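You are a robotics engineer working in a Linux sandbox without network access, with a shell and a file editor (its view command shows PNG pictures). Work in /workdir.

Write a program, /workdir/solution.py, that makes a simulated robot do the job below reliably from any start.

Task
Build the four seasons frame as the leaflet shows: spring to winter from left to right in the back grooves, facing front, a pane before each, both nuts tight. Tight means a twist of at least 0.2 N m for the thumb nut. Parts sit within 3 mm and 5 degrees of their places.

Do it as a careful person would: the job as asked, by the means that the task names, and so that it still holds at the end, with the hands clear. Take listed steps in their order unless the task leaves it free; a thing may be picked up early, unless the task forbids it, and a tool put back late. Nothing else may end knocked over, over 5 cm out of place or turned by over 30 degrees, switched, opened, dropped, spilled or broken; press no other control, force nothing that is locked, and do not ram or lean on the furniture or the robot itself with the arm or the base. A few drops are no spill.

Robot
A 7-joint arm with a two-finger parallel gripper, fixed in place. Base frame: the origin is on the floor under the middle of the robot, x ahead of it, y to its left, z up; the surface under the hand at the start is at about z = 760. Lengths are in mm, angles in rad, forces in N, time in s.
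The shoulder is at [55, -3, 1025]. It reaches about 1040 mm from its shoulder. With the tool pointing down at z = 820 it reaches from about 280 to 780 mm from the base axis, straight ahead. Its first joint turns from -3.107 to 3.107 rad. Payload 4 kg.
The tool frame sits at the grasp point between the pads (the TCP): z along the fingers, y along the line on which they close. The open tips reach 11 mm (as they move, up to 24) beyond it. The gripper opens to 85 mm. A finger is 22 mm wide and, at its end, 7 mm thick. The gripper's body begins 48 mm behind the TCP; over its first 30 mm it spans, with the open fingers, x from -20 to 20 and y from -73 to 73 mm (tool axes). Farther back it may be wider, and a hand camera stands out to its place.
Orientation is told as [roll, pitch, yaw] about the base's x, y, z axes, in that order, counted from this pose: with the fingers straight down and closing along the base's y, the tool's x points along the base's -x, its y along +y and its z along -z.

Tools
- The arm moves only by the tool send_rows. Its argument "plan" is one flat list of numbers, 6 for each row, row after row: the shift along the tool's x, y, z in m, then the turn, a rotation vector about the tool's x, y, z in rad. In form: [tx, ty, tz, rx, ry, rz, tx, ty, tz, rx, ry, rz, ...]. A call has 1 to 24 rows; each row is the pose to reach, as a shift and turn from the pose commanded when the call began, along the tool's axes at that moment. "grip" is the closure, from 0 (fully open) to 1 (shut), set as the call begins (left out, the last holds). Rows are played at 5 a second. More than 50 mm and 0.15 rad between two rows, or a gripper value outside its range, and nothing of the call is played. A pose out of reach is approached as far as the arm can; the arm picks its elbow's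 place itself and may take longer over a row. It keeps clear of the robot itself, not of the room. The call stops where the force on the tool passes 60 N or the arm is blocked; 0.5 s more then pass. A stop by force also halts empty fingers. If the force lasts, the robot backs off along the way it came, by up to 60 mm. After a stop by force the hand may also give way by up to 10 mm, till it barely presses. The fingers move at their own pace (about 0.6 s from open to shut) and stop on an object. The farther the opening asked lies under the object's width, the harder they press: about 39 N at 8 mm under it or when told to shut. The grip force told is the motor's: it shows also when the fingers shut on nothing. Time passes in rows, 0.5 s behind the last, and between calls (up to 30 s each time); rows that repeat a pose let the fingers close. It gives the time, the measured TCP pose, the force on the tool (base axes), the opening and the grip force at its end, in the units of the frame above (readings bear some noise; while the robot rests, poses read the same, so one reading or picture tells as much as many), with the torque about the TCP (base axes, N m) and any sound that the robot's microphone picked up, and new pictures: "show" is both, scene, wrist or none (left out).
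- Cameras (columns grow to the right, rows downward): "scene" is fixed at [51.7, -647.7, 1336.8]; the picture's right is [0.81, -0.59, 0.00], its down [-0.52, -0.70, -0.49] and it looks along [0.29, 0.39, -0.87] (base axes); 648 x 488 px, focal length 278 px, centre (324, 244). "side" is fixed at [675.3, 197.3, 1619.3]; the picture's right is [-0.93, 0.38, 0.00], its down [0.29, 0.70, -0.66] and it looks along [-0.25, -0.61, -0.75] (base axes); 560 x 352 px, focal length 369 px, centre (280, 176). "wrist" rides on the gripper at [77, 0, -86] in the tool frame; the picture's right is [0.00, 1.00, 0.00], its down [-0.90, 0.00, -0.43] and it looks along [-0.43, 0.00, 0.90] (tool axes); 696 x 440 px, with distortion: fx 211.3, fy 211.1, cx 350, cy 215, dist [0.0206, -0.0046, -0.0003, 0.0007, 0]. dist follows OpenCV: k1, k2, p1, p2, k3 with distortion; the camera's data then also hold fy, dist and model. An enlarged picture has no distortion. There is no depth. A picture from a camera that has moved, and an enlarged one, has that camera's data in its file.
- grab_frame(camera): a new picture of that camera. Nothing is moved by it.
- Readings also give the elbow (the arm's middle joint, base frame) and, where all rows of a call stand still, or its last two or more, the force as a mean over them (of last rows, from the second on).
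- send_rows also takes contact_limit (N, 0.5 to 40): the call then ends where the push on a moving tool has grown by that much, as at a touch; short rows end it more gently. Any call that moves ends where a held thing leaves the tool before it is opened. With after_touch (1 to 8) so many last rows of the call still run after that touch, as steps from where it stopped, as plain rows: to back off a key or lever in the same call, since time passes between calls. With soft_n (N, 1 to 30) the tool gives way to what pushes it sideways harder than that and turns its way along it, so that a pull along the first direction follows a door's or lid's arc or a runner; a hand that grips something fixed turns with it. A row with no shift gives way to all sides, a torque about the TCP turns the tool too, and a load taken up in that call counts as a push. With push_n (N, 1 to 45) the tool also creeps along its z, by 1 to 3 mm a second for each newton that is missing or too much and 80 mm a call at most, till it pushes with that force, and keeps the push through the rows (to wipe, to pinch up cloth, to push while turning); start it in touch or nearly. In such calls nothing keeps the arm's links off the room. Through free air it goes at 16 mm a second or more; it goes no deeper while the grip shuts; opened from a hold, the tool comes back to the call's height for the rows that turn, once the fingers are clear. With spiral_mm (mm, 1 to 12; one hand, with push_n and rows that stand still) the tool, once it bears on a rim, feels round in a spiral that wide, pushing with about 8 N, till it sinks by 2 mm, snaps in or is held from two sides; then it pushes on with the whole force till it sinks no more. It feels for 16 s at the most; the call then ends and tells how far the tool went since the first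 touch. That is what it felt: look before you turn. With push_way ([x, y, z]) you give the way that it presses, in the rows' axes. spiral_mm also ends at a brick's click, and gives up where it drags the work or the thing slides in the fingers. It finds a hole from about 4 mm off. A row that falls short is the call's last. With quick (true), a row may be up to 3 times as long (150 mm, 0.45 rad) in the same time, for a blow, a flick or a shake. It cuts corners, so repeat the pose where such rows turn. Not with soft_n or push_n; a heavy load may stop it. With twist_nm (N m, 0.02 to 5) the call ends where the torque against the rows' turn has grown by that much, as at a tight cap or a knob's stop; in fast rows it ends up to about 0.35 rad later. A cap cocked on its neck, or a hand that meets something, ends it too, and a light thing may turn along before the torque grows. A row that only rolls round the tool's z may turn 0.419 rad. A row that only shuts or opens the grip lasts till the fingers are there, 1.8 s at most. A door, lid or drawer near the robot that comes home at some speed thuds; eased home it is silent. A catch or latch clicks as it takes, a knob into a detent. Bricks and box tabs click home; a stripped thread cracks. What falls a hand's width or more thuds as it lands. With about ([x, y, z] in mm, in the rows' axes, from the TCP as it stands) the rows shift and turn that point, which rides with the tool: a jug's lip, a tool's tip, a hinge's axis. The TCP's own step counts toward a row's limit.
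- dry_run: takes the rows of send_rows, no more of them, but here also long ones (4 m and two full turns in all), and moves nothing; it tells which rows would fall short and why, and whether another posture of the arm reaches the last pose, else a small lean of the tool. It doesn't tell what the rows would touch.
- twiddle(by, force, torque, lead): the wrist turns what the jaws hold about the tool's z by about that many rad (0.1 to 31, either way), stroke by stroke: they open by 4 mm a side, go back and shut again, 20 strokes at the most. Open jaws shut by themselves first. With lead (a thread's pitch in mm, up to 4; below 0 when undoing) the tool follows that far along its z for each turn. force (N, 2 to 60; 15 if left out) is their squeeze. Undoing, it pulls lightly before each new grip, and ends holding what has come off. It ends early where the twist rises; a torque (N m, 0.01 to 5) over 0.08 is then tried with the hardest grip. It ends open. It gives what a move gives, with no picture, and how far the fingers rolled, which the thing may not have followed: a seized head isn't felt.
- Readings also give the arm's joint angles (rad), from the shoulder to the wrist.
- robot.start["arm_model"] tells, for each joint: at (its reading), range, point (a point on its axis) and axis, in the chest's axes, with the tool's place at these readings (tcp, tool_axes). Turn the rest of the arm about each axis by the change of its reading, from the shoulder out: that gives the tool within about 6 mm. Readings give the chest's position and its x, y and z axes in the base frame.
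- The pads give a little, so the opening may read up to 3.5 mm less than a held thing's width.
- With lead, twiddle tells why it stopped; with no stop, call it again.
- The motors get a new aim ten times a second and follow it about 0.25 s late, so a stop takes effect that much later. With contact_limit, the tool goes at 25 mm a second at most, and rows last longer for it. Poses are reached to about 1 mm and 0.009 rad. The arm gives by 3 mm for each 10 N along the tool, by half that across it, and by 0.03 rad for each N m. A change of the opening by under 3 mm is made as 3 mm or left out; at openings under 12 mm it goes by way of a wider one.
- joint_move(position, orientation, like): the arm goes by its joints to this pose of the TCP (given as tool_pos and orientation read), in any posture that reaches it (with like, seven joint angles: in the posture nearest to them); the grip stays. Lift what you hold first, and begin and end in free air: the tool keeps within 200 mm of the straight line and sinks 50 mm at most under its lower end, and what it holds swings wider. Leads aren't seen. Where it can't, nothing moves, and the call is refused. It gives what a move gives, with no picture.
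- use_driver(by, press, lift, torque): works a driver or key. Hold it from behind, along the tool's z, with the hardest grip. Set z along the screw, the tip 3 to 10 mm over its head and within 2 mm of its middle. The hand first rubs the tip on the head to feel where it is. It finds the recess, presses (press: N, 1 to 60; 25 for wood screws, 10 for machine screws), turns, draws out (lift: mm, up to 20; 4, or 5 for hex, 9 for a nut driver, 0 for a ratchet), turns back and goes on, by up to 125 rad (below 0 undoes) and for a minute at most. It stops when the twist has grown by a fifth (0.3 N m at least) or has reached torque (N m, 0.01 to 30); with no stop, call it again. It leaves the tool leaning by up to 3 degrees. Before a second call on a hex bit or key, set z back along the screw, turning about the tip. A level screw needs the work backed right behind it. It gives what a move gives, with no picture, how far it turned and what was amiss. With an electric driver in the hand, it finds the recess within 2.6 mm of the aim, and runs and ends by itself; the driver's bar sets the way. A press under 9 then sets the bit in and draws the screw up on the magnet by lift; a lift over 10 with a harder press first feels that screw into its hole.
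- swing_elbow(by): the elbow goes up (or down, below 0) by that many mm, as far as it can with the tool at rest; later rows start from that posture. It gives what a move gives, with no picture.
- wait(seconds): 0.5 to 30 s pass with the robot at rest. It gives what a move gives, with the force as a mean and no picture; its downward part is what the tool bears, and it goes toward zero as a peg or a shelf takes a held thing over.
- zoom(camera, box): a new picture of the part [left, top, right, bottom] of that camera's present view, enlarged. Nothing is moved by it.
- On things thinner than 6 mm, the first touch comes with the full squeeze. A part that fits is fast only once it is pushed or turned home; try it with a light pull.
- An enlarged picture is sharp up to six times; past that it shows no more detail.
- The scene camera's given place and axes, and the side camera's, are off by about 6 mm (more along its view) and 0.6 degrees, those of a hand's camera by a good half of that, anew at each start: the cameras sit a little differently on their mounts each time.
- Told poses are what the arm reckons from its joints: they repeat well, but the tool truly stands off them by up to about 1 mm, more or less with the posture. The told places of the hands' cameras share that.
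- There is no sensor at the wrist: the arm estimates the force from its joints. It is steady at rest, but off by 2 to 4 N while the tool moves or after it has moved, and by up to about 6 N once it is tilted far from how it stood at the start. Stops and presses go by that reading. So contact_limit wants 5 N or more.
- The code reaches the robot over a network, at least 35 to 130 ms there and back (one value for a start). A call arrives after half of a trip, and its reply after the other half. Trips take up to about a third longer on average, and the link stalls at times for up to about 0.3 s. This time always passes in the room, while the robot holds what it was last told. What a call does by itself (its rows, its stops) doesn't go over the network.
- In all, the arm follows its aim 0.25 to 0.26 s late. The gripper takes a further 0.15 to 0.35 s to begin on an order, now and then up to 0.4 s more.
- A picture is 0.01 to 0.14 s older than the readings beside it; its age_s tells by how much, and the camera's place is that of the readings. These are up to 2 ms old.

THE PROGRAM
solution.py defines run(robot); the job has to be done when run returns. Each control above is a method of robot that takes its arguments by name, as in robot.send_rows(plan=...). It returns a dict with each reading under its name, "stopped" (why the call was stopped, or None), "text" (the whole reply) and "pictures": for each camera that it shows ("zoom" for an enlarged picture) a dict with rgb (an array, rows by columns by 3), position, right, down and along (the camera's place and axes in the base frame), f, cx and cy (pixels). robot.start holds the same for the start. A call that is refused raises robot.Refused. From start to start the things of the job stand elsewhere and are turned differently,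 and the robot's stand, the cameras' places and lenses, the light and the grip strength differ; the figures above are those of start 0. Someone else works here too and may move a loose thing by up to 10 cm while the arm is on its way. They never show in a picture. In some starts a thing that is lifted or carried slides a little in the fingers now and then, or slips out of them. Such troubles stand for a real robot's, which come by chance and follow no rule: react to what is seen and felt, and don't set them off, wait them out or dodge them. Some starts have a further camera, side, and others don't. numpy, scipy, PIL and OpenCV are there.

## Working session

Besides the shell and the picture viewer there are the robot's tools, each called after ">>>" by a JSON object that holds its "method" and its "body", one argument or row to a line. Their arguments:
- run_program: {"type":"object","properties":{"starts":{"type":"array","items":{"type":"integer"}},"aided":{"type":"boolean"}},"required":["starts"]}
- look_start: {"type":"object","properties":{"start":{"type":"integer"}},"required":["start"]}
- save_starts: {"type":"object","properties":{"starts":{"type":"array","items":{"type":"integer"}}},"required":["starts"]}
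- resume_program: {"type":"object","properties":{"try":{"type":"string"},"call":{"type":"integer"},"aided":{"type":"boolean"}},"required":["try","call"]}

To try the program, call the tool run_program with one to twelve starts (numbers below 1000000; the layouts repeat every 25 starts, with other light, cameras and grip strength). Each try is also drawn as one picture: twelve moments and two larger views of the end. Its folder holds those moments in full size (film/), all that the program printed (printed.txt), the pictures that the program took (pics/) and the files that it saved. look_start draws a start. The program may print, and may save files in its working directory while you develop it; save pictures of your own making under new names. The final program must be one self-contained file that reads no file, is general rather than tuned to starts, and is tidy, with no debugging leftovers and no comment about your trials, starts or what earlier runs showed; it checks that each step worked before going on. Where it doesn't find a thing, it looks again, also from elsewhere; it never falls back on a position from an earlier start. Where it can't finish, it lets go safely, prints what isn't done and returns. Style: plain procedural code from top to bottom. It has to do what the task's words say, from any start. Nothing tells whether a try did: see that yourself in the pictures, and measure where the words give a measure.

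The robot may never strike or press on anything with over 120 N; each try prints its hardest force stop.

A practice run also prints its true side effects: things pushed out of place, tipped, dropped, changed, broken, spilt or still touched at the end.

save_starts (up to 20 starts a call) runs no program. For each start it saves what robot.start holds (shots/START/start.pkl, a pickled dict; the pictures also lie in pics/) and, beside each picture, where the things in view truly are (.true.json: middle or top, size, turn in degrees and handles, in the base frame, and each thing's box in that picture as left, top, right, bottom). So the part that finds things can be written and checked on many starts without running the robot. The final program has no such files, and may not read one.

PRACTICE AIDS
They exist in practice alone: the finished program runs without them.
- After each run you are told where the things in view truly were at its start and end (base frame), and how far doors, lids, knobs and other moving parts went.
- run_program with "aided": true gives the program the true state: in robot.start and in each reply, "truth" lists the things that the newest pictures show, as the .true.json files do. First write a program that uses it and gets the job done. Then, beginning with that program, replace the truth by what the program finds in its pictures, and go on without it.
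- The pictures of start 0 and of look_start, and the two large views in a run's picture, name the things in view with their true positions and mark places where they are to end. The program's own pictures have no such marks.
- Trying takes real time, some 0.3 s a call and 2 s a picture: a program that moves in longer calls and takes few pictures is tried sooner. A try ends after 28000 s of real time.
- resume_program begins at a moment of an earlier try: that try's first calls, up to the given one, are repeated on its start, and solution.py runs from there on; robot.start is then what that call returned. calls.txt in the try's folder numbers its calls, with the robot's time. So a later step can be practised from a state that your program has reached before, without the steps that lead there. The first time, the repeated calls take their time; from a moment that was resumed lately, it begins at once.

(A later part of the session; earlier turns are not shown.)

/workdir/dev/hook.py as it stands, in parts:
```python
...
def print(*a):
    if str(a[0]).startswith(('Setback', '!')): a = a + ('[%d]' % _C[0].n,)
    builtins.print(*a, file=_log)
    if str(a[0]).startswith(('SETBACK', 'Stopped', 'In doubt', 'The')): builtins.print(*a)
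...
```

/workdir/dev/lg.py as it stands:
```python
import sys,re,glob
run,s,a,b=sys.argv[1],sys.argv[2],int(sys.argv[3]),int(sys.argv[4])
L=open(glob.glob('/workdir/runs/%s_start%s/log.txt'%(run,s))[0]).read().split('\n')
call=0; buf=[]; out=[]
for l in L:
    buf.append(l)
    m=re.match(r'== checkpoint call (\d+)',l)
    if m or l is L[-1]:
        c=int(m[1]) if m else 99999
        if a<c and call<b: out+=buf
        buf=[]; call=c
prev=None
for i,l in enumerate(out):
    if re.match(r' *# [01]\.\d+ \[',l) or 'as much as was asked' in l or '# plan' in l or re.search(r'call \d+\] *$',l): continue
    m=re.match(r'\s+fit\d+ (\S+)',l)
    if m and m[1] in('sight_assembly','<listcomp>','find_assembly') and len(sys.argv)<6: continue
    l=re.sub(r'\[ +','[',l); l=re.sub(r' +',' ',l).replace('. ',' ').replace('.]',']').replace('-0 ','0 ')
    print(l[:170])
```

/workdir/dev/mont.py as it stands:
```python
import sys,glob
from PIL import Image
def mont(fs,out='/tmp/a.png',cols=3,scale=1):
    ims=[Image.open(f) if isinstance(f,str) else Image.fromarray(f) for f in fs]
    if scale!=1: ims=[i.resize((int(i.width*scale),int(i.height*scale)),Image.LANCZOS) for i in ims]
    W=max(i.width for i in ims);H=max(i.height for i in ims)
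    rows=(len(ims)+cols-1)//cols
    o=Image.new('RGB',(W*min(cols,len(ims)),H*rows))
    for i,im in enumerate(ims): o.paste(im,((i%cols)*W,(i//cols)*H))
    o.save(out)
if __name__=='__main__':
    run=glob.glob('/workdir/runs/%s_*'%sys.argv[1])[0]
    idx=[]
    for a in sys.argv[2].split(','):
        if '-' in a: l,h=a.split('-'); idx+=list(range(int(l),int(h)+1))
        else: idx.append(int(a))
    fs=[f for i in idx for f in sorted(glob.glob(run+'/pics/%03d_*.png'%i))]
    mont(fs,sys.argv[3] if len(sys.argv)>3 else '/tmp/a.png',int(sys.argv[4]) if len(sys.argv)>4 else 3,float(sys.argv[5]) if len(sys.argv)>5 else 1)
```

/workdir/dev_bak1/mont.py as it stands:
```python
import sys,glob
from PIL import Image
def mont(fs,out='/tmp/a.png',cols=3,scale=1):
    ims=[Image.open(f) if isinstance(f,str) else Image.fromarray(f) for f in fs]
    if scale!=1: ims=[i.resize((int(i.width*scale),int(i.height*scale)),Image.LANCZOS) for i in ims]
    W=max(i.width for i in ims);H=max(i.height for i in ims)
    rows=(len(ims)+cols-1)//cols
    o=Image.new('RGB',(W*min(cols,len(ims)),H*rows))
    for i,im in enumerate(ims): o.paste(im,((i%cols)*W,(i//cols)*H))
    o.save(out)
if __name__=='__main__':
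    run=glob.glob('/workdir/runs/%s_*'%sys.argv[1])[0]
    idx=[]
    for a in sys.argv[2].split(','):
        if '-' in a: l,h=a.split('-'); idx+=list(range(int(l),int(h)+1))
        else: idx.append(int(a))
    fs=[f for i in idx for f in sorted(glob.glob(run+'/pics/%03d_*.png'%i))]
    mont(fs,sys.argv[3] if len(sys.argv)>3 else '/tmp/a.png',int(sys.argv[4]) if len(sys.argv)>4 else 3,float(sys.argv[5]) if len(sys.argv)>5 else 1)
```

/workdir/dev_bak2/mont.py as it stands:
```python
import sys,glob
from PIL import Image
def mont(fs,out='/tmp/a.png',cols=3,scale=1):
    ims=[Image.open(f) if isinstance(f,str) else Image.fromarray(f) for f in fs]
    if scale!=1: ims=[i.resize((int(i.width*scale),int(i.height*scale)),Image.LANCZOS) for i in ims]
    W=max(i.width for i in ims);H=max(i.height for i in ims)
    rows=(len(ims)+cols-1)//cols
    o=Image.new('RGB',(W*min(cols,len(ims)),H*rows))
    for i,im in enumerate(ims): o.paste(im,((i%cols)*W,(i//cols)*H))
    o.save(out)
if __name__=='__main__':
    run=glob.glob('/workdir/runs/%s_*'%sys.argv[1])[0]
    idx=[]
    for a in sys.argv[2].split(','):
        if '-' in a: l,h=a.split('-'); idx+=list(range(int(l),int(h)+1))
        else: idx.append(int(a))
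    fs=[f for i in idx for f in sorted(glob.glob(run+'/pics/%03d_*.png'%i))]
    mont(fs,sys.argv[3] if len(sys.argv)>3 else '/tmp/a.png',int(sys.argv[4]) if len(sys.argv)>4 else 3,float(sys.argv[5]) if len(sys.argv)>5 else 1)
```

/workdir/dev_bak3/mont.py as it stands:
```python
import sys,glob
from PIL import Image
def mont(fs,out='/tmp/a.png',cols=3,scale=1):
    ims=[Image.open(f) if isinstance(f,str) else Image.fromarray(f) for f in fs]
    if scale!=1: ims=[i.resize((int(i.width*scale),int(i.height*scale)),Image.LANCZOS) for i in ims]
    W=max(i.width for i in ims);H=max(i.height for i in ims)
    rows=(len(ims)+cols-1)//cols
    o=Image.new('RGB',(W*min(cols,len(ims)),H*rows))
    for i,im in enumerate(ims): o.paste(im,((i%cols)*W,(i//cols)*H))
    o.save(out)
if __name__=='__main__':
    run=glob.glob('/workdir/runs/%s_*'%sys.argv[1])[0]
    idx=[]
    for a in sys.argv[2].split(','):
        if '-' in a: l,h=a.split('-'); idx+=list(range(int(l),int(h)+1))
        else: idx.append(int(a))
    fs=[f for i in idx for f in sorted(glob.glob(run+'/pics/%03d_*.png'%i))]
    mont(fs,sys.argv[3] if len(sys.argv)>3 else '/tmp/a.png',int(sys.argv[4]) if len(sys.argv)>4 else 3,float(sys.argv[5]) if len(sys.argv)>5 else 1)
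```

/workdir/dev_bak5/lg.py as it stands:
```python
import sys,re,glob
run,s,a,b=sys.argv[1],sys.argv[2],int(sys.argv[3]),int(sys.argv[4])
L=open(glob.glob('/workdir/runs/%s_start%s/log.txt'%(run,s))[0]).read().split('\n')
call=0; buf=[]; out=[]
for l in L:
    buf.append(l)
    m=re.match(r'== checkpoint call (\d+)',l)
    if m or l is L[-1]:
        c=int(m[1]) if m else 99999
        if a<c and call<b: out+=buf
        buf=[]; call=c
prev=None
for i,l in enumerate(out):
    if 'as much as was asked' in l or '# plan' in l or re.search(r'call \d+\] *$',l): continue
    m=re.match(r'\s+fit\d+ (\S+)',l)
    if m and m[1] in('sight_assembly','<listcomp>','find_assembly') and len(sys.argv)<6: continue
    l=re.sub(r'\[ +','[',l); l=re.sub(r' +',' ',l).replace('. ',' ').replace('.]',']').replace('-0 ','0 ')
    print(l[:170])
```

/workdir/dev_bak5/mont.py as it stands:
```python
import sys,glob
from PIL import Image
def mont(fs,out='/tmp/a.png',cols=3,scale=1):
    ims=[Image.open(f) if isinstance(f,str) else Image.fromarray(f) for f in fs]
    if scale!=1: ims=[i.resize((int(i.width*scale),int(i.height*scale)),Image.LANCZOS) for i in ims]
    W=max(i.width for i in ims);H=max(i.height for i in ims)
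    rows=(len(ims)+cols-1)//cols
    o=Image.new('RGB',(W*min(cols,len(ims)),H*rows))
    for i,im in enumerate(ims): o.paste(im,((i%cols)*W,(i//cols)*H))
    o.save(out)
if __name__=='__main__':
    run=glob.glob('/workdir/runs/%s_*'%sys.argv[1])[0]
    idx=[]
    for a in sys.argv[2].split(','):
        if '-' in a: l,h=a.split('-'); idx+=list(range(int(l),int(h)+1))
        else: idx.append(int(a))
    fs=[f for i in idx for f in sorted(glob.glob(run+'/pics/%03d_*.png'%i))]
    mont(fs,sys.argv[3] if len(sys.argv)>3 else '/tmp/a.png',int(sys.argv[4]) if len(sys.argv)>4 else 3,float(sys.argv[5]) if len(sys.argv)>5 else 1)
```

```bash
cd /workdir && for s in 114 234 238; do echo "=== $s"; python3 dev/lg.py 027 $s 0 3000 all | grep -E '# found|# regrasp|# pinch|# drag|Setback|! drop|# seated' | sed -e 's/array//' -e 's/tool z.*rest/rest/' | cut -c1-130 | head -42; done
```

```text
=== 114
Setback: a post slipped out of the fingers [28]
 # found post ('frame post', ([0., 1., 0]), -91.0, 90)
 # regrasp 14 rest [[1.0, -0.0, 0.0], [-58.0, -100.0, -8.0]] [0 0 -1]
 # found post ('frame post', ([0.1, -1 , -0.3]), 135.0, 90)
 # regrasp 14 rest [[0.0, 0.0, 1.0], [-80.0, -85.0, -20.0]] [-0.61 0.35 -0.71]
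 # found post ('frame post', ([-0.1, 0.3, 0.6]), -75.0, 0)
 # seated [-0.16 0.046 -0.55 0.005 0 0 ] ('frame post', ([-0.1, -0.2, 0 ]), -135.0, 0) 
! drop 1 post 0.3 [124]
Setback: a post slipped out of the fingers [126]
 # found post ('frame post', ([-0.4, -0.3, -0.4]), -121.0, 83)
 # regrasp 24 rest [[0.0, 0.0, 1.0], [-80.0, -85.0, -20.0]] [0.61 0.35 -0.71]
 # found post ('frame post', ([-0.6, 0.5, 0.2]), -105.0, 1)
 # seated [-0.242 -0.374 -0.531 -0.002 -0.001 -0.005] ('frame post', ([-0.6, 0.3, 0 ]), -135.0, 0) 
! drop 2 post 0.5 [195]
Setback: a post slipped out of the fingers [197]
 # found post ('frame post', ([-0.4, 0.2, -0.2]), -129.0, 90)
 # regrasp 14 rest [[1.0, -0.0, 0.0], [-58.0, -100.0, -8.0]] [0.26 0 -0.97]
 # found post ('frame post', ([0 , -0.2, -0.5]), 135.0, 90)
 # regrasp 14 rest [[0.0, 0.0, 1.0], [-80.0, -85.0, -20.0]] [-0.71 0 -0.71]
 # found post ('frame post', ([0 , -0.7, 0.3]), -45.0, 0)
 # seated [-0.066 0.129 -0.607 -0.001 0.001 -0.002] ('frame post', ([-0.4, 0.1, 0 ]), 45.0, 0) 
! drop 3 picture 0.5 [299]
Setback: a picture slipped out of the fingers [301]
 # found picture ('summer picture', ([-0.8, -0.5, -0.2]), -136.0, 1)
 # seated [0.314 0.159 -0.658 -0.001 0 0.005] ('summer picture', ([0.3, -0.5, 0 ]), -135.0, 0) 0.9011718
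! drop 4 picture 0.0 [347]
Setback: a picture slipped out of the fingers [349]
 # found picture ('winter picture', ([0 , -0.7, 0.3]), -137.0, 90)
 # regrasp 56.0 rest [[1.0, -0.3, 0.0], [-9.4, 12.7, 89.5]] [0 0 -1]
 # found picture ('winter picture', ([-0.5, 0 , 0 ]), -62.0, 90)
 # regrasp 56.0 rest [[0.0, 0.0, 1.0], [95.1, 4.8, 60.0]] [0 0.71 -0.71]
 # found picture ('winter picture', ([0.3, 0.4, 0 ]), 45.0, 0)
 # seated [-0.072 -0.112 -0.681 0.001 -0.002 0.003] ('winter picture', ([-0.4, -0.7, 0 ]), -135.0, 0) 0.76259315
 # seated [0.572 0.436 -0.717 -0.003 0 0.008] ('spring picture', ([0.9, -0.2, 0 ]), -135.0, 0) 0.89046293
! drop 6 picture 0.8 [476]
Setback: a picture slipped out of the fingers [478]
 # found picture ('winter picture', ([-1 , 2.6, 0.2]), -135.0, 0)
 # regrasp 3 rest [[0.0, 0.0, 1.0], [31.7, 4.8, 60.0]] [0 0 -1]
 # found picture ('winter picture', ([-0.5, -0.9, -0.1]), -136.0, 0)
! drop 7 pane 0.3 [554]
Setback: a pane slipped out of the fingers [556]
 # found pane ('clear pane', ([-0.5, 0.4, 0 ]), -137.0, 1)
=== 234
 # seated [-0.009 0.687 -0.303 0.004 -0.002 -0.001] ('frame post', ([-0.8, -0.5, 0 ]), -135.0, 0) 
 # seated [-0.248 0.384 -0.375 0.004 -0.005 -0.001] ('frame post', ([-0.7, -0.9, 0 ]), -135.0, 0) 
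! drop 2 post 0.9 [72]
Setback: a post slipped out of the fingers [74]
 # found post ('frame post', ([1.2, 0.5, -0.3]), -135.0, 0)
 # seated [-0.464 0.129 -0.047 0.005 -0.001 -0.002] ('frame post', ([-1.1, -1.1, 0 ]), -135.0, 0) 
! drop 3 picture 0.0 [120]
Setback: a picture slipped out of the fingers [122]
 # found picture ('summer picture', ([0.3, 0.2, 0.7]), -134.0, 99)
 # regrasp 56.0 rest [[1.0, -0.3, 0.0], [-9.4, 12.7, 89.5]] [0.25 -0.08 -0.97]
Setback: the fingers did not get round a picture [139]
 # found picture ('summer picture', ([0.4, 0.4, 0.5]), -134.0, 99)
 # regrasp 56.0 rest [[1.0, -0.3, 0.0], [-9.4, 12.7, 89.5]] [0 0 -1]
 # found picture ('summer picture', ([0.1, -0.6, 0.6]), -63.0, 90)
 # regrasp 56.0 rest [[0.0, 0.0, 1.0], [-31.7, 4.8, 60.0]] [0 0.5 -0.87]
 # found picture ('summer picture', ([-0.3, 2.4, 0.1]), 45.0, 0)
Setback: a picture is not in the fingers as it was [214]
Setback while letting go: a picture is not in the fingers as it was [218]
 # found picture ('summer picture', ([0.6, -0.5, 0.8]), -135.0, 90)
 # regrasp 56.0 rest [[1.0, -0.3, 0.0], [-9.4, 12.7, 89.5]] [0 0 -1]
 # found picture ('summer picture', ([-0.7, -0.6, 0.5]), -48.0, 30)
 # regrasp 56.0 rest [[0.0, 0.0, 1.0], [-31.7, 4.8, 60.0]] [0 -0.26 -0.97]
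Setback: a picture is not in the fingers as it was [286]
Setback while letting go: a picture is not in the fingers as it was [290]
 # found picture ('summer picture', ([0.9, 0.7, -1.2]), -147.0, 91)
 # regrasp 56.0 rest [[1.0, -0.3, 0.0], [-9.4, 12.7, 89.5]] [0 0 -1]
 # found picture ('summer picture', ([-0.2, 0.7, 0.5]), 124.0, 24)
 # regrasp 56.0 rest [[0.0, 0.0, 1.0], [-31.7, 4.8, 60.0]] [0 0.26 -0.97]
Setback: a picture is not in the fingers as it was [355]
Setback while letting go: a picture is not in the fingers as it was [359]
 # found picture ('summer picture', ([0.4, -0.8, 0 ]), -135.0, 1)
Setback: a picture is not in the fingers as it was [401]
Setback while letting go: a picture is not in the fingers as it was [405]
 # found picture ('summer picture', ([0.2, 0.8, -1 ]), -132.0, 70)
 # regrasp 56.0 rest [[1.0, -0.3, 0.0], [-9.4, 12.7, 89.5]] [-0.25 0.08 -0.97]
Setback: the fingers did not get round a picture [427]
Setback: the arm did not reach its pose [434]
 # found picture ('summer picture', ([-0.5, 0.5, -0.9]), -132.0, 70)
 # regrasp 56.0 rest [[1.0, -0.3, 0.0], [-9.4, 12.7, 89.5]] [-0.48 0.15 -0.87]
 # found picture ('summer picture', ([0.3, 0.1, -0.4]), 135.0, 26)
 # regrasp 3 rest [[0.0, 0.0, 1.0], [-31.7, 4.8, 60.0]] [0 0 -1]
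Setback: a picture is not in the fingers as it was [495]
=== 238
! drop 0 post 0.2 [26]
Setback: a post slipped out of the fingers [28]
 # found post ('frame post', ([0.2, -0.2, 0.8]), -127.0, 66)
 # regrasp 24 rest [[0.0, 0.0, 1.0], [-80.0, -85.0, -20.0]] [0.87 0 -0.5 ]
 # found post ('frame post', ([-9.9, -8.5, 11.4]), -137.0, 84)
 # regrasp 14 rest [[0.0, 0.0, 1.0], [-80.0, -85.0, -20.0]] [-0.87 0 -0.5 ]
Setback: the fingers did not get round a post [132]
 # found post ('frame post', ([12 , -5.6, 10.4]), -137.0, 84)
 # regrasp 14 rest [[0.0, 0.0, 1.0], [-80.0, -85.0, -20.0]] [0.87 0 -0.5 ]
Setback: the fingers did not get round a post [183]
 # found post ('frame post', ([-9.6, -9.9, 11.2]), -137.0, 84)
 # regrasp 14 rest [[0.0, 0.0, 1.0], [-80.0, -85.0, -20.0]] [0.75 0.43 -0.5 ]
Setback: the fingers did not get round a post [212]
 # found post ('poetry book', ([7 , -53 , 26.4]), 40.0, 0)
Setback: a post lies where the hand can't get at it [303]
 # found post ('poetry book', ([7.4, -52.5, 20.4]), 40.0, 0)
Setback: a post lies where the hand can't get at it [384]
 # found post ('poetry book', ([7.4, -52.6, 25.2]), 40.0, 0)
Setback: a post lies where the hand can't get at it [467]
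 # found post ('frame post', ([11.9, -5.2, 10 ]), -137.0, 84)
 # regrasp 14 rest [[0.0, 0.0, 1.0], [-80.0, -85.0, -20.0]] [0.61 0.35 -0.71]
Setback: the fingers did not get round a post [516]
 # found post ('frame post', ([-12.3, -4 , 10 ]), -137.0, 84)
 # drag [[0.0, 0.0, -1.0], [-189.4, -89.4, 16.6]] [38 0 0]
 # found post ('frame post', ([11.9, 3.6, 9.4]), -137.0, 84)
 # regrasp 14 rest [[0.0, 0.0, 1.0], [-80.0, -85.0, -20.0]] [0.75 0.43 -0.5 ]
Setback: the fingers did not get round a post [581]
 # found post ('poetry book', ([6.8, -52.4, 24.7]), 40.0, 0)
Setback: a post lies where the hand can't get at it [670]
 # found post ('poetry book', ([9.7, 52.3, -67.3]), 40.0, 0)
 # regrasp 14 rest [[0.0, 0.0, 1.0], [-80.0, -85.0, -20.0]] [0.61 0.35 -0.71]
Setback: the fingers did not get round a post [753]
 # found post ('travel book', ([37.2, -55.3, 36.8]), 53.0, 0)
 # regrasp 14 rest [[-1.0, -0.0, -0.0], [58.0, -100.0, -8.0]] [-0.87 0 -0.5 ]
Setback: the fingers did not get round a post [851]
```

```bash
cd /workdir && python3 dev/lg.py 027 234 160 215 all | cut -c1-170 | tail -42; sed -n 195,214p runs/027_start234/calls.txt | cut -c1-150
```

```text
 fit072 sight_loose q=0.38 n=198 [404.9 -72.6 764.9] yaw 46.4 lean 82.6 d [0 -1.6 -0.5 0.2 -0.1 -1.8]
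 fit073 sight_loose q=0.48 n=203 [405.4 -73.2 760 ] yaw 45.5 lean 81.0 d [0 1.1 -0.3 0.1 0 5.7]
 fit074 sight_loose q=0.46 n=201 [405.5 -73.3 759.8] yaw 45.4 lean 80.8 d [0 1 -0.3 -0.1 0 4.8]
 fit075 sight_loose q=0.48 n=203 [405.4 -73.2 759.9] yaw 45.5 lean 80.8 d [-0.1 5.8 0.1 5.5 0.1 -0.6]
 fit076 sight_loose q=0.33 n=188 [406.4 -74.1 754.7] yaw 45.3 lean 76.3 d [-0.2 0.5 0 1 0.1 -1.2]
 fit077 sight_loose q=0.48 n=203 [405.4 -73.2 760 ] yaw 45.5 lean 81.0 d [0 -0.2 0 -0.3 0 0.1]
 # likeness [0 0.09 0.16 0 ]
 # found picture ('summer picture', array([0.4, 0.4, 0.5]), -134.0, 99)
 # regrasp 56.0 tool z [-0.01 0.16 -0.99] rest [[1.0, -0.3, 0.0], [-9.4, 12.7, 89.5]] [0 0 -1]
 gripped t=243 [13.5 0.2 19 -69.3 -69.2 69.3] F [-2.0, 0.1, 4.5] w 56.2
 # touch 0.16
 fit078 measure_held q=0.49 n=92 [12.4 0.3 18.9] yaw 90.2 lean 89.4 d [0.3 -0.1 1.1 0.5 -0.2 0.1]
 # truth ('summer picture', array([-0.5, 0.5, 0.7]), -63.0, 89)
 down t=260 [-0.5 -0.1 -0.3 0.2 0.1 0.1] F [1.8, 0.1, 0.9] w 56.2
== checkpoint call 172 t 263.0 bbblssssssssss
 fit079 sight_loose q=0.56 n=262 [415.7 -365.9 869.8] yaw -62.7 lean 90.3 d [0.3 0.4 0 0.1 -0.3 1 ]
 fit080 sight_loose q=0.55 n=260 [415.6 -365.8 869.4] yaw -62.7 lean 90.3 d [0.1 0.1 0 0.1 -0.3 -0.1]
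 fit081 sight_loose q=0.56 n=262 [415.7 -365.9 869.8] yaw -62.7 lean 90.3 d [0 0 0 0 0 0]
 # likeness [0 0.07 0.07 0 ]
 # found picture ('summer picture', array([0.1, -0.6, 0.6]), -63.0, 90)
 # regrasp 56.0 tool z [-0.83 0.26 -0.5 ] rest [[0.0, 0.0, 1.0], [-31.7, 4.8, 60.0]] [0 0.5 -0.87]
 gripped t=282 [-21.6 -0.2 44.3 -110.2 110.4 -29.3] F [-2.4, -2.8, 0.7] w 56.2
 # touch -0.33
 fit082 measure_held q=0.72 n=164 [-22.6 0.2 44.3] yaw -89.9 lean 150.0 d [-0.2 0.8 -0.1 -0.1 0 -0.1]
 # truth ('summer picture', array([0.3, 0.4, -0.6]), 45.0, 0)
 fit083 sight_assembly q=0.66 n=64 [400.1 -364.5 780.2] yaw -135.1 lean 0.1 d [0.2 0.6 0.2 0.1 0 0.2]
 aligned t=297 [-27.1 -0.5 2.8 -0.1 -7.9 0 ] F [0.4, -0.9, 1.9] w 56.2
 dipped t=298 [-27.1 -0.1 -3.7 -0.1 -7.8 0.1] F [-0.9, -0.4, 1.0] w 56.2
 slid t=300 [-30.9 -0.5 -3.7 -0.1 -7.9 0 ] F [-0.7, -1.1, 0.3] w 56.2
 upright t=301 [-27.4 -0.5 -6.9 0.1 -0.1 0.3] F [0.4, -0.7, 0.0] w 56.2
 home t=303 [0.2 0 61.3 0.2 0 0.3] F [0.2, -1.7, 5.6] w 56.2
== checkpoint call 199 t 306.2 bbblssssssssss
 fit084 sight_loose q=0.58 n=118 [426.9 -346.7 775.2] yaw 44.7 lean 0.1 d [-0.2 -1.5 -4.8 0.1 0 -0.2]
 fit085 sight_loose q=0.52 n=122 [426.2 -345.1 779.6] yaw 44.7 lean 0.0 d [0.4 0.1 -0.4 0 0 -0.2]
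 fit086 sight_loose q=0.57 n=124 [427.8 -346.4 773.3] yaw 44.8 lean 0.2 d [0.9 -0.4 -1.9 0.1 -0.1 0.1]
 # likeness [0.06 0 0 0.05]
 # found picture ('summer picture', array([-0.3, 2.4, 0.1]), 45.0, 0)
 gripped t=321 [0.1 1 77.6 179.8 0 0 ] F [-1.7, 0.5, 1.7] w 2.7
Setback: a picture is not in the fingers as it was [214]
Setback while letting go: a picture is not in the fingers as it was [218]
 down t=352 [0.4 0.3 -0.5 0 -0.1 -0.1] F [1.2, -0.3, 1.2] w 2.7
== checkpoint call 226 t 354.9 bbblssssssssss
195 301.2 s send_rows
196 302.7 s send_rows
197 304.1 s send_rows
198 305.5 s send_rows
199 306.2 s send_rows
200 308.6 s send_rows
201 308.7 s zoom
202 310.7 s send_rows
203 310.7 s zoom
204 312.7 s send_rows
205 312.8 s zoom
206 317.7 s send_rows
207 320.3 s send_rows
208 321.4 s send_rows
209 322.6 s send_rows
210 327.9 s send_rows
211 330.3 s send_rows
212 330.4 s zoom
213 331.4 s send_rows
214 335.5 s send_rows
```

```bash
cd /workdir && python3 dev/lg.py 027 238 30 131 | cut -c1-200 | grep -v 'sight_loose q=0.[012]' | tail -50
```

```text
 fit071 sight_loose q=0.51 n=457 [231 -668.4 812.4] yaw 141.2 lean 113.7 d [-0.6 -0.5 0.1 -0.8 0.4 -1.7]
 fit072 sight_loose q=0.51 n=458 [231 -668.4 812.5] yaw 141.0 lean 113.8 d [-0.5 -0.4 0.1 -0.7 0.4 -1.3]
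 fit073 sight_loose q=0.57 n=419 [298.1 -586.4 765.6] yaw 141.0 lean 66.1 d [0.3 -0.9 0.1 -0.6 -0.4 1.3]
 fit074 sight_loose q=0.57 n=418 [298 -586.5 765.6] yaw 141.0 lean 66.0 d [0.3 -0.8 0.1 -0.5 -0.4 1.2]
 fit075 sight_loose q=0.46 n=444 [236.7 -661.5 808.5] yaw 141.2 lean 113.7 d [0.1 0 2.4 -0.8 0.2 2.3]
 fit076 sight_loose q=0.46 n=447 [235.2 -663.3 809.6] yaw 141.3 lean 113.8 d [0.1 0 -0.1 -0.7 0.2 2.1]
 fit077 sight_loose q=0.48 n=403 [303.9 -579.4 761.9] yaw 141.2 lean 66.3 d [0.5 -1.5 -2.3 -0.8 -0.2 -2.3]
 fit078 sight_loose q=0.48 n=409 [302.6 -581.1 762.5] yaw 141.3 lean 66.1 d [0.5 -1.3 -0.1 -0.6 -0.2 -2.1]
 fit087 sight_loose q=0.57 n=419 [298.1 -586.4 765.6] yaw 141.0 lean 66.1 d [0 0 0 0 0 -0]
 fit088 post_end_for_end q=0.07 n=63 [304 -579.4 761.5] yaw 141.1 lean 66.1 d [-0.1 0.1 3.9 0 -0.1 0.1]
 fit089 post_end_for_end q=0.40 n=68 [298.1 -586.4 765.1] yaw 141.1 lean 66.0 d [0 0.4 -0.2 0 -0.1 -0.1]
 fit090 post_end_for_end q=0.07 n=72 [290.3 -596 771.2] yaw 141.1 lean 66.1 d [0 -0.1 -0.5 0 0 0 ]
 fit091 post_end_for_end q=0.03 n=99 [222.7 -678.7 818.5] yaw 140.9 lean 113.9 d [-0.1 0 -0.3 0 -0.1 0 ]
 fit092 post_end_for_end q=0.14 n=102 [231.2 -668.5 812.4] yaw 141.1 lean 114.0 d [-0.2 -0.1 0.3 0.1 0.1 -0.1]
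 fit093 post_end_for_end q=0.13 n=101 [239.4 -658.2 806.9] yaw 141.0 lean 113.9 d [0 0.1 0.5 0 0 0 ]
 # ends [(np.float64(0.07), 63), (np.float64(0.4), 68), (np.float64(0.07), 72), (np.float64(0.03), 99), (np.float64(0.14), 102), (np.float64(0.13), 101)]
 # found post ('frame post', array([0.2, -0.2, 0.8]), -127.0, 66)
 # regrasp 24 tool z [-0.11 0 -0.99] rest [[0.0, 0.0, 1.0], [-80.0, -85.0, -20.0]] [0.87 0 -0.5 ]
 gripped t=136 [-76.3 0.4 58.7 -90.7 90.9 -52.5] F [0.9, 0.5, 1.7] w 24.0
 # touch 0.55
 fit094 measure_held q=0.57 n=160 [-76.3 0.3 57.7] yaw -90.3 lean 119.9 d [-0.3 0.9 -0.1 0.1 0.3 0 ]
 # truth ('frame post', array([0.3, -0.3, 0.2]), -135.0, 0)
 down t=153 [-0.8 0.1 0.1 0.1 0.2 0 ] F [0.7, 2.5, -0.5] w 24.0
== checkpoint call 98 t 156.1 lsssssssssssss
 # untwist [-2.461, 0.129, -1.278, 2.089, -0.152, 0.634, 0.63] 169.8
 # ranked [([517.0, -274.0, 784.0], 0.33, 127), ([521.0, -275.0, 776.0], 0.33, 122), ([523.0, -269.0, 785.0], 0.32, 127), ([508.0, -276.0, 782.0], 0.28, 126), ([508.0, -2
 fit105 sight_loose q=0.30 n=471 [430.9 -347.4 769.4] yaw -12.4 lean 83.5 d [1.2 5 1.7 0.1 -0.3 9.2]
 fit116 sight_loose q=0.30 n=494 [508.2 -275.9 783 ] yaw -28.7 lean 95.8 d [-0.9 -0.2 -0.2 0.2 0.2 -0.5]
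 fit119 sight_loose q=0.30 n=493 [508.6 -275.5 783.2] yaw -28.2 lean 96.0 d [-0.1 0 -0.5 0 0.2 0 ]
 # ranked [([520.0, -270.0, 771.0], 0.49, 77), ([434.0, -345.0, 767.0], 0.41, 100), ([484.0, -309.0, 758.0], 0.4, 54), ([484.0, -306.0, 751.0], 0.4, 48), ([431.0, -348.0,
 fit123 sight_loose q=0.35 n=356 [518.1 -269.8 771.5] yaw -13.8 lean 96.0 d [-0.5 -0.7 1.2 -0.1 0.4 -3.4]
 fit124 sight_loose q=0.36 n=357 [518.1 -269.8 771.3] yaw -14.8 lean 95.8 d [-0.3 -0.7 1.2 -0.1 0.2 -3.2]
 fit125 sight_loose q=0.37 n=344 [433 -347.6 759.4] yaw -13.3 lean 84.0 d [0.3 0.6 -1.2 0 -0.5 3.4]
 fit126 sight_loose q=0.37 n=347 [433 -347.6 759.5] yaw -14.4 lean 84.1 d [0.2 0.6 -1.2 -0.1 -0.3 3.3]
 fit127 sight_loose q=0.38 n=393 [435.7 -351.3 762.9] yaw 159.2 lean 84.3 d [-5 4.6 -3.5 0 -1.1 0.7]
 fit128 sight_loose q=0.30 n=480 [434 -344.8 768.2] yaw 168.9 lean 83.0 d [1 -0.2 0.2 0 0.2 2.4]
 fit129 sight_loose q=0.35 n=418 [521 -273.3 775.1] yaw 161.4 lean 96.2 d [-6.5 -4.5 3.3 0 0.6 -0.7]
 fit131 sight_loose q=0.38 n=393 [435.7 -351.3 762.9] yaw 159.3 lean 84.3 d [0 0 0 0 0 0]
 fit132 post_end_for_end q=0.06 n=54 [425.6 -360.5 761.5] yaw 159.4 lean 84.3 d [0 0 0.2 0 0 0 ]
 fit133 post_end_for_end q=0.20 n=59 [435.5 -351 762.7] yaw 158.6 lean 84.3 d [-0.1 -0.4 0 0 0 -0.3]
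 fit134 post_end_for_end q=0.11 n=59 [446.1 -341.5 764 ] yaw 158.9 lean 84.3 d [-0.3 -0.3 0.3 0 0 -0.2]
 fit135 post_end_for_end q=0.04 n=68 [531.6 -263.7 775.9] yaw 159.4 lean 95.7 d [0 0 -0.5 0 0 0 ]
 fit136 post_end_for_end q=0.13 n=71 [521 -273.5 774.4] yaw 159.5 lean 95.7 d [-0.1 0 0 0 0 -0.1]
 fit137 post_end_for_end q=0.15 n=73 [510.7 -282.6 772.8] yaw 158.7 lean 95.7 d [-0.2 0.3 -0.1 0 0 0.3]
 # ends [(np.float64(0.06), 54), (np.float64(0.2), 59), (np.float64(0.11), 59), (np.float64(0.04), 68), (np.float64(0.13), 71), (np.float64(0.15), 73)]
 # found post ('frame post', array([-9.9, -8.5, 11.4]), -137.0, 84)
 # regrasp 14 tool z [0.32 0.12 -0.94] rest [[0.0, 0.0, 1.0], [-80.0, -85.0, -20.0]] [-0.87 0 -0.5 ]
 missed t=219 [0.4 -0.9 -14.2 -0.1 -0.3 -0.2] F [-0.5, 1.6, 1.9] w 26.4
Setback: the fingers did not get round a post [132]
== checkpoint call 135 t 223.0 lsssssssssssss
```

```bash
cd /workdir && python3 - <<'E'
import sys; sys.path.insert(0,'dev')
from mont import mont
r='runs/027_start238/'
mont([r+'fit094_1.jpg',r+'fit095_0.jpg',r+'fit131_0.jpg',r+'fit131_1.jpg',r+'fit131_2.jpg',r+'fit119_2.jpg'],'/tmp/a.png',2,1)
import glob
r='runs/027_start234/'
f=sorted(glob.glob(r+'pics/*.png'))
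print([x[-16:] for x in f if x.split('/')[-1][:3] in('205','212','216')], len(f), f[60:62])
mont([r+'fit086_0.jpg',r+'fit086_1.jpg',r+'fit086_2.jpg'],'/tmp/b.png',2,1)
E
grep -n 'fit09[5-9]\|fit10[0-4]' runs/027_start238/log.txt | cut -c1-150; sed -n 90,100p runs/027_start238/calls.txt
```

```text
[] 141 ['runs/027_start234/pics/240_zoom.png', 'runs/027_start234/pics/248_zoom.png']
144:  fit095 sight_loose q=0.06 n=224 [ 429.9 -353.9  759.4] yaw -45.1 lean 0.9 d [ 0.3 -1.1 -0.7 -0.9 -0.7 -0.2]
145:  fit096 sight_loose q=0.06 n=243 [ 429.8 -353.1  760.3] yaw -45.0 lean 0.4 d [-0.3 -0.6  0.2  0.  -0.6 -0.1]
146:  fit097 sight_loose q=0.04 n=300 [ 430.5 -353.   876.9] yaw -47.2 lean 179.5 d [-0.3 -0.3 -0.8 -0.6  0.2  2.3]
147:  fit098 sight_loose q=0.04 n=305 [ 430.5 -353.1  876.7] yaw -45.8 lean 179.6 d [-0.3 -0.1 -0.6  0.3  0.1  0.9]
148:  fit099 sight_loose q=0.06 n=224 [ 430.2 -354.2  759.8] yaw -45.1 lean 1.2 d [ 0.4  0.   0.4 -0.  -0.3 -0.1]
150:  fit100 sight_assembly q=0.46 n=352 [ 434.8 -470.2  780. ] yaw -135.0 lean 0.0 d [-0.1  0.1 -0.   0.   0.  -0.1]
151:  fit101 sight_assembly q=0.49 n=45 [ 247.1 -701.4  767.2] yaw -127.3 lean 0.0 d [-0.1  1.2 -0.8  0.  -0.  -0. ]
152:  fit102 sight_assembly q=0.39 n=458 [ 624.4 -271.4  768. ] yaw -137.0 lean 0.1 d [ 0.3  0.1  0.  -0.  -0.1  0. ]
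162:  fit103 sight_loose q=0.27 n=506 [ 518.2 -272.8  785.6] yaw -29.2 lean 96.1 d [-1.   0.2 -1.6  0.  -0.2 -0.7]
163:  fit104 sight_loose q=0.26 n=505 [ 517.6 -273.5  785.3] yaw -29.8 lean 95.9 d [-0.8  0.2 -0.7  0.  -0.4 -0.7]
1536:  fit1000 sight_loose q=0.24 n=368 [616.1 -29.4 744.9] yaw 145.2 lean 91.5 d [ -2.2  -3.2   0.4   0.4   0.7 -16.8]
1537:  fit1001 sight_loose q=0.11 n=355 [614.1 -27.7 745.2] yaw 135.3 lean 90.2 d [-1.4 -0.7  0.1  0.2 -0.6  0.9]
1538:  fit1002 sight_loose q=0.26 n=364 [696.6  51.3 742.8] yaw 135.0 lean 90.0 d [-0.   0.   0.1  0.   0.   0. ]
1539:  fit1003 sight_assembly q=0.54 n=141 [ 434.6 -470.1  779.9] yaw -134.8 lean 0.0 d [ 0.3  0.3 -0.1  0.  -0.   0.4]
1540:  fit1004 sight_assembly q=0.34 n=487 [ 245.8 -700.5  767.5] yaw -127.3 lean 0.0 d [-0.1 -0.3 -0.5 -0.   0.  -0.1]
1541:  fit1005 sight_assembly q=0.00 n=0 [ 624.7 -270.9  768. ] yaw -137.1 lean 0.0 d [-0.  0.  0.  0.  0. -0.]
1549:  fit1006 sight_loose q=0.26 n=362 [   3.3 -642.1  741.3] yaw 135.9 lean 89.9 d [-1.9  2.6 -0.1  0.5  2.3 10.7]
1550:  fit1007 sight_loose q=0.10 n=356 [   1.4 -640.4  740.2] yaw 141.7 lean 88.2 d [-0.   0.6 -0.   0.   0.5  2.3]
1551:  fit1008 sight_loose q=0.26 n=356 [ -77.8 -723.3  741.4] yaw 135.0 lean 90.0 d [  2.8  -2.    1.4   0.5  -2.4 -10.7]
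1552:  fit1009 sight_loose q=0.10 n=369 [ -79.4 -723.7  744.3] yaw 143.4 lean 92.2 d [ 0.5 -0.3 -0.1  0.4 -0.1 -3.4]
1553:  fit1010 sight_loose q=0.26 n=356 [  12.4 -632.9  741.4] yaw 135.6 lean 89.9 d [-2.4  2.5  1.3  0.4  2.4 10.8]
1554:  fit1011 sight_loose q=0.11 n=350 [  11.4 -630.5  740.2] yaw 142.1 lean 87.8 d [-0.6  0.6  0.3  0.6  0.4  1.3]
1555:  fit1012 sight_loose q=0.26 n=353 [ -68.  -713.4  741.4] yaw 134.4 lean 89.9 d [  2.6  -2.1   1.    0.4  -2.6 -10.8]
1556:  fit1013 sight_loose q=0.11 n=364 [ -69.7 -712.8  744.7] yaw 142.0 lean 92.1 d [ 0.1  0.5  0.1  0.6 -0.4 -1.7]
1557:  fit1014 sight_loose q=0.26 n=359 [   7.2 -638.1  741.3] yaw 136.0 lean 89.9 d [-2.1  2.6  1.5  0.5  2.3 10.8]
1558:  fit1015 sight_loose q=0.11 n=354 [   6.5 -635.4  740.2] yaw 141.9 lean 87.9 d [-0.3  0.7  0.   0.6  0.3  1.2]
1559:  fit1016 sight_loose q=0.26 n=354 [ -73.2 -718.6  741.4] yaw 134.6 lean 89.9 d [  2.8  -2.1   0.8   0.5  -2.5 -10.7]
1560:  fit1017 sight_loose q=0.10 n=365 [ -74.9 -717.7  744.7] yaw 141.7 lean 92.1 d [ 0.3  0.9  0.1  0.8 -0.4 -0.8]
1561:  fit1018 sight_loose q=0.22 n=345 [  20.5 -624.6  740.5] yaw 152.3 lean 87.5 d [-2.   2.6 -3.2  0.6 -0.1 11. ]
1562:  fit1019 sight_loose q=0.11 n=349 [  16.6 -625.4  740.1] yaw 142.3 lean 87.7 d [-0.8  0.7  0.   0.6  0.2  1.4]
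1563:  fit1020 sight_loose q=0.25 n=348 [ -62.7 -708.1  741.4] yaw 134.2 lean 89.9 d [  2.1  -2.2   1.4   0.3  -2.6 -10.7]
1564:  fit1021 sight_loose q=0.10 n=359 [ -65.1 -707.7  744.6] yaw 141.4 lean 92.1 d [-0.1  0.8 -0.1  0.7 -0.5 -0.8]
1565:  fit1022 sight_loose q=0.26 n=356 [ -77.6 -723.   741.3] yaw 134.1 lean 89.9 d [ 0.1 -0.   0.3 -0.  -0.1 -0. ]
1566:  fit1023 sight_assembly q=0.57 n=240 [ 435.  -469.8  779.7] yaw -135.1 lean 0.0 d [-0.5  0.1 -0.3 -0.   0.  -0.2]
1567:  fit1024 sight_assembly q=0.47 n=247 [ 246.  -700.5  767.1] yaw -127.2 lean 0.1 d [-0.2  0.1 -0.9  0.1 -0.1  0.1]
1568:  fit1025 sight_assembly q=0.33 n=189 [ 624.2 -271.5  768.2] yaw -137.0 lean 0.0 d [ 0.7  0.1  0.2  0.  -0.   0.1]
1578:  fit1026 sight_loose q=0.24 n=428 [ 483.7 -480.5  777.3] yaw 133.5 lean 89.7 d [ 1.3 -0.4 -0.5  0.1 -1.3  7.5]
1579:  fit1027 sight_loose q=0.28 n=423 [ 483.3 -480.8  777.1] yaw 125.6 lean 88.2 d [ 1.  -0.3 -0.1 -0.   0.2  6.7]
1580:  fit1028 sight_loose q=0.25 n=429 [ 401.6 -562.2  778.1] yaw 124.5 lean 92.2 d [-1.1  0.7  0.7 -0.1 -0.6 -7.5]
1581:  fit1029 sight_loose q=0.29 n=457 [ 400.6 -562.4  779.6] yaw 126.6 lean 91.4 d [ 0.3  0.3 -0.2  0.   0.1 -5.5]
1582:  fit1030 sight_loose q=0.31 n=358 [ 492.5 -473.3  769.7] yaw -44.1 lean 90.2 d [-0.4  0.9  0.2 -0.1  1.   4.9]
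1583:  fit1031 sight_loose q=0.31 n=341 [ 492.5 -473.2  769.3] yaw -46.4 lean 89.8 d [-0.1  0.9  0.2 -0.1  0.6  4.8]
1584:  fit1032 sight_loose q=0.30 n=368 [ 409.9 -555.7  769.4] yaw -44.3 lean 89.9 d [ 1.4 -1.2 -0.9 -0.1 -0.9 -4.9]
1585:  fit1033 sight_loose q=0.30 n=354 [ 410.5 -555.   770. ] yaw -47.6 lean 90.4 d [ 0.8 -1.2 -0.  -0.1 -0.4 -4.8]
1586:  fit1034 sight_loose q=0.30 n=361 [ 486.9 -478.8  769.6] yaw -44.1 lean 90.2 d [-0.2  0.9  0.5 -0.1  1.   4.9]
1587:  fit1035 sight_loose q=0.31 n=343 [ 487.1 -478.7  769.3] yaw -46.2 lean 89.8 d [ 0.1  0.9  0.3 -0.1  0.6  4.8]
1588:  fit1036 sight_loose q=0.30 n=368 [ 404.8 -560.8  769.4] yaw -44.3 lean 89.9 d [ 1.7 -1.2 -0.6 -0.1 -0.9 -4.9]
1589:  fit1037 sight_loose q=0.30 n=353 [ 405.2 -560.2  770.1] yaw -48.1 lean 90.5 d [ 0.9 -1.1  0.2 -0.1 -0.3 -4.8]
1590:  fit1038 sight_loose q=0.29 n=466 [ 400.4 -562.4  780.6] yaw 127.5 lean 91.3 d [ 1.1  0.  -0.2 -0.   0.1 -0.3]
1591:  fit1039 sight_assembly q=0.62 n=48 [ 434.9 -470.3  779.3] yaw -134.9 lean 0.1 d [ 0.3  0.2 -0.7  0.1 -0.   0.1]
1592:  fit1040 sight_assembly q=0.00 n=0 [ 246.  -700.5  768. ] yaw -127.2 lean 0.0 d [ 0. -0.  0.  0.  0.  0.]
1593:  fit1041 sight_assembly q=0.41 n=351 [ 624.6 -271.1  767.6] yaw -137.1 lean 0.0 d [-0.6 -0.1 -0.4  0.  -0.  -0.1]
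1595:  fit1042 sight_assembly q=0.66 n=38 [ 435.2 -470.5  779.8] yaw -135.3 lean 0.0 d [-0.   0.4 -0.2  0.  -0.  -0.4]
1596:  fit1043 sight_assembly q=0.37 n=424 [ 246.  -700.5  767.2] yaw -127.3 lean 0.1 d [-0.   0.  -0.8  0.1  0.  -0.1]
1597:  fit1044 sight_assembly q=0.00 n=0 [ 624.6 -271.1  768. ] yaw -137.1 lean 0.0 d [-0. -0.  0.  0.  0. -0.]
1607:  fit1045 sight_loose q=0.10 n=106 [  249.2 -1005.6   771.6] yaw -132.3 lean 88.3 d [-3.4  0.3 -3.8  1.1 -2.5 -7.6]
1608:  fit1046 sight_loose q=0.24 n=97 [  245.8 -1003.9   768.9] yaw -128.2 lean 89.6 d [-0.8 -0.7 -0.1  0.5 -0.6 -3.3]
1609:  fit1047 sight_loose q=0.24 n=180 [ 154.1 -932.4  769.8] yaw -126.3 lean 89.7 d [-2.5  2.  -0.2  0.2 -0.5  3.8]
1610:  fit1048 sight_loose q=0.14 n=175 [ 153.1 -934.5  768.2] yaw -127.2 lean 90.4 d [ 0.2  1.2  0.3 -0.5 -0.   0.8]
1611:  fit1049 sight_loose q=0.30 n=40 [  246.5 -1011.4   768.5] yaw -124.0 lean 91.3 d [ 2.6  3.4  2.7 -0.3  1.9 -3.5]
90 148.0 s send_rows
91 148.0 s zoom
92 149.1 s send_rows
93 151.0 s send_rows
94 151.9 s send_rows
95 152.9 s send_rows
96 154.0 s send_rows
97 155.2 s send_rows
98 156.1 s send_rows
99 162.2 s send_rows
100 162.3 s zoom
```

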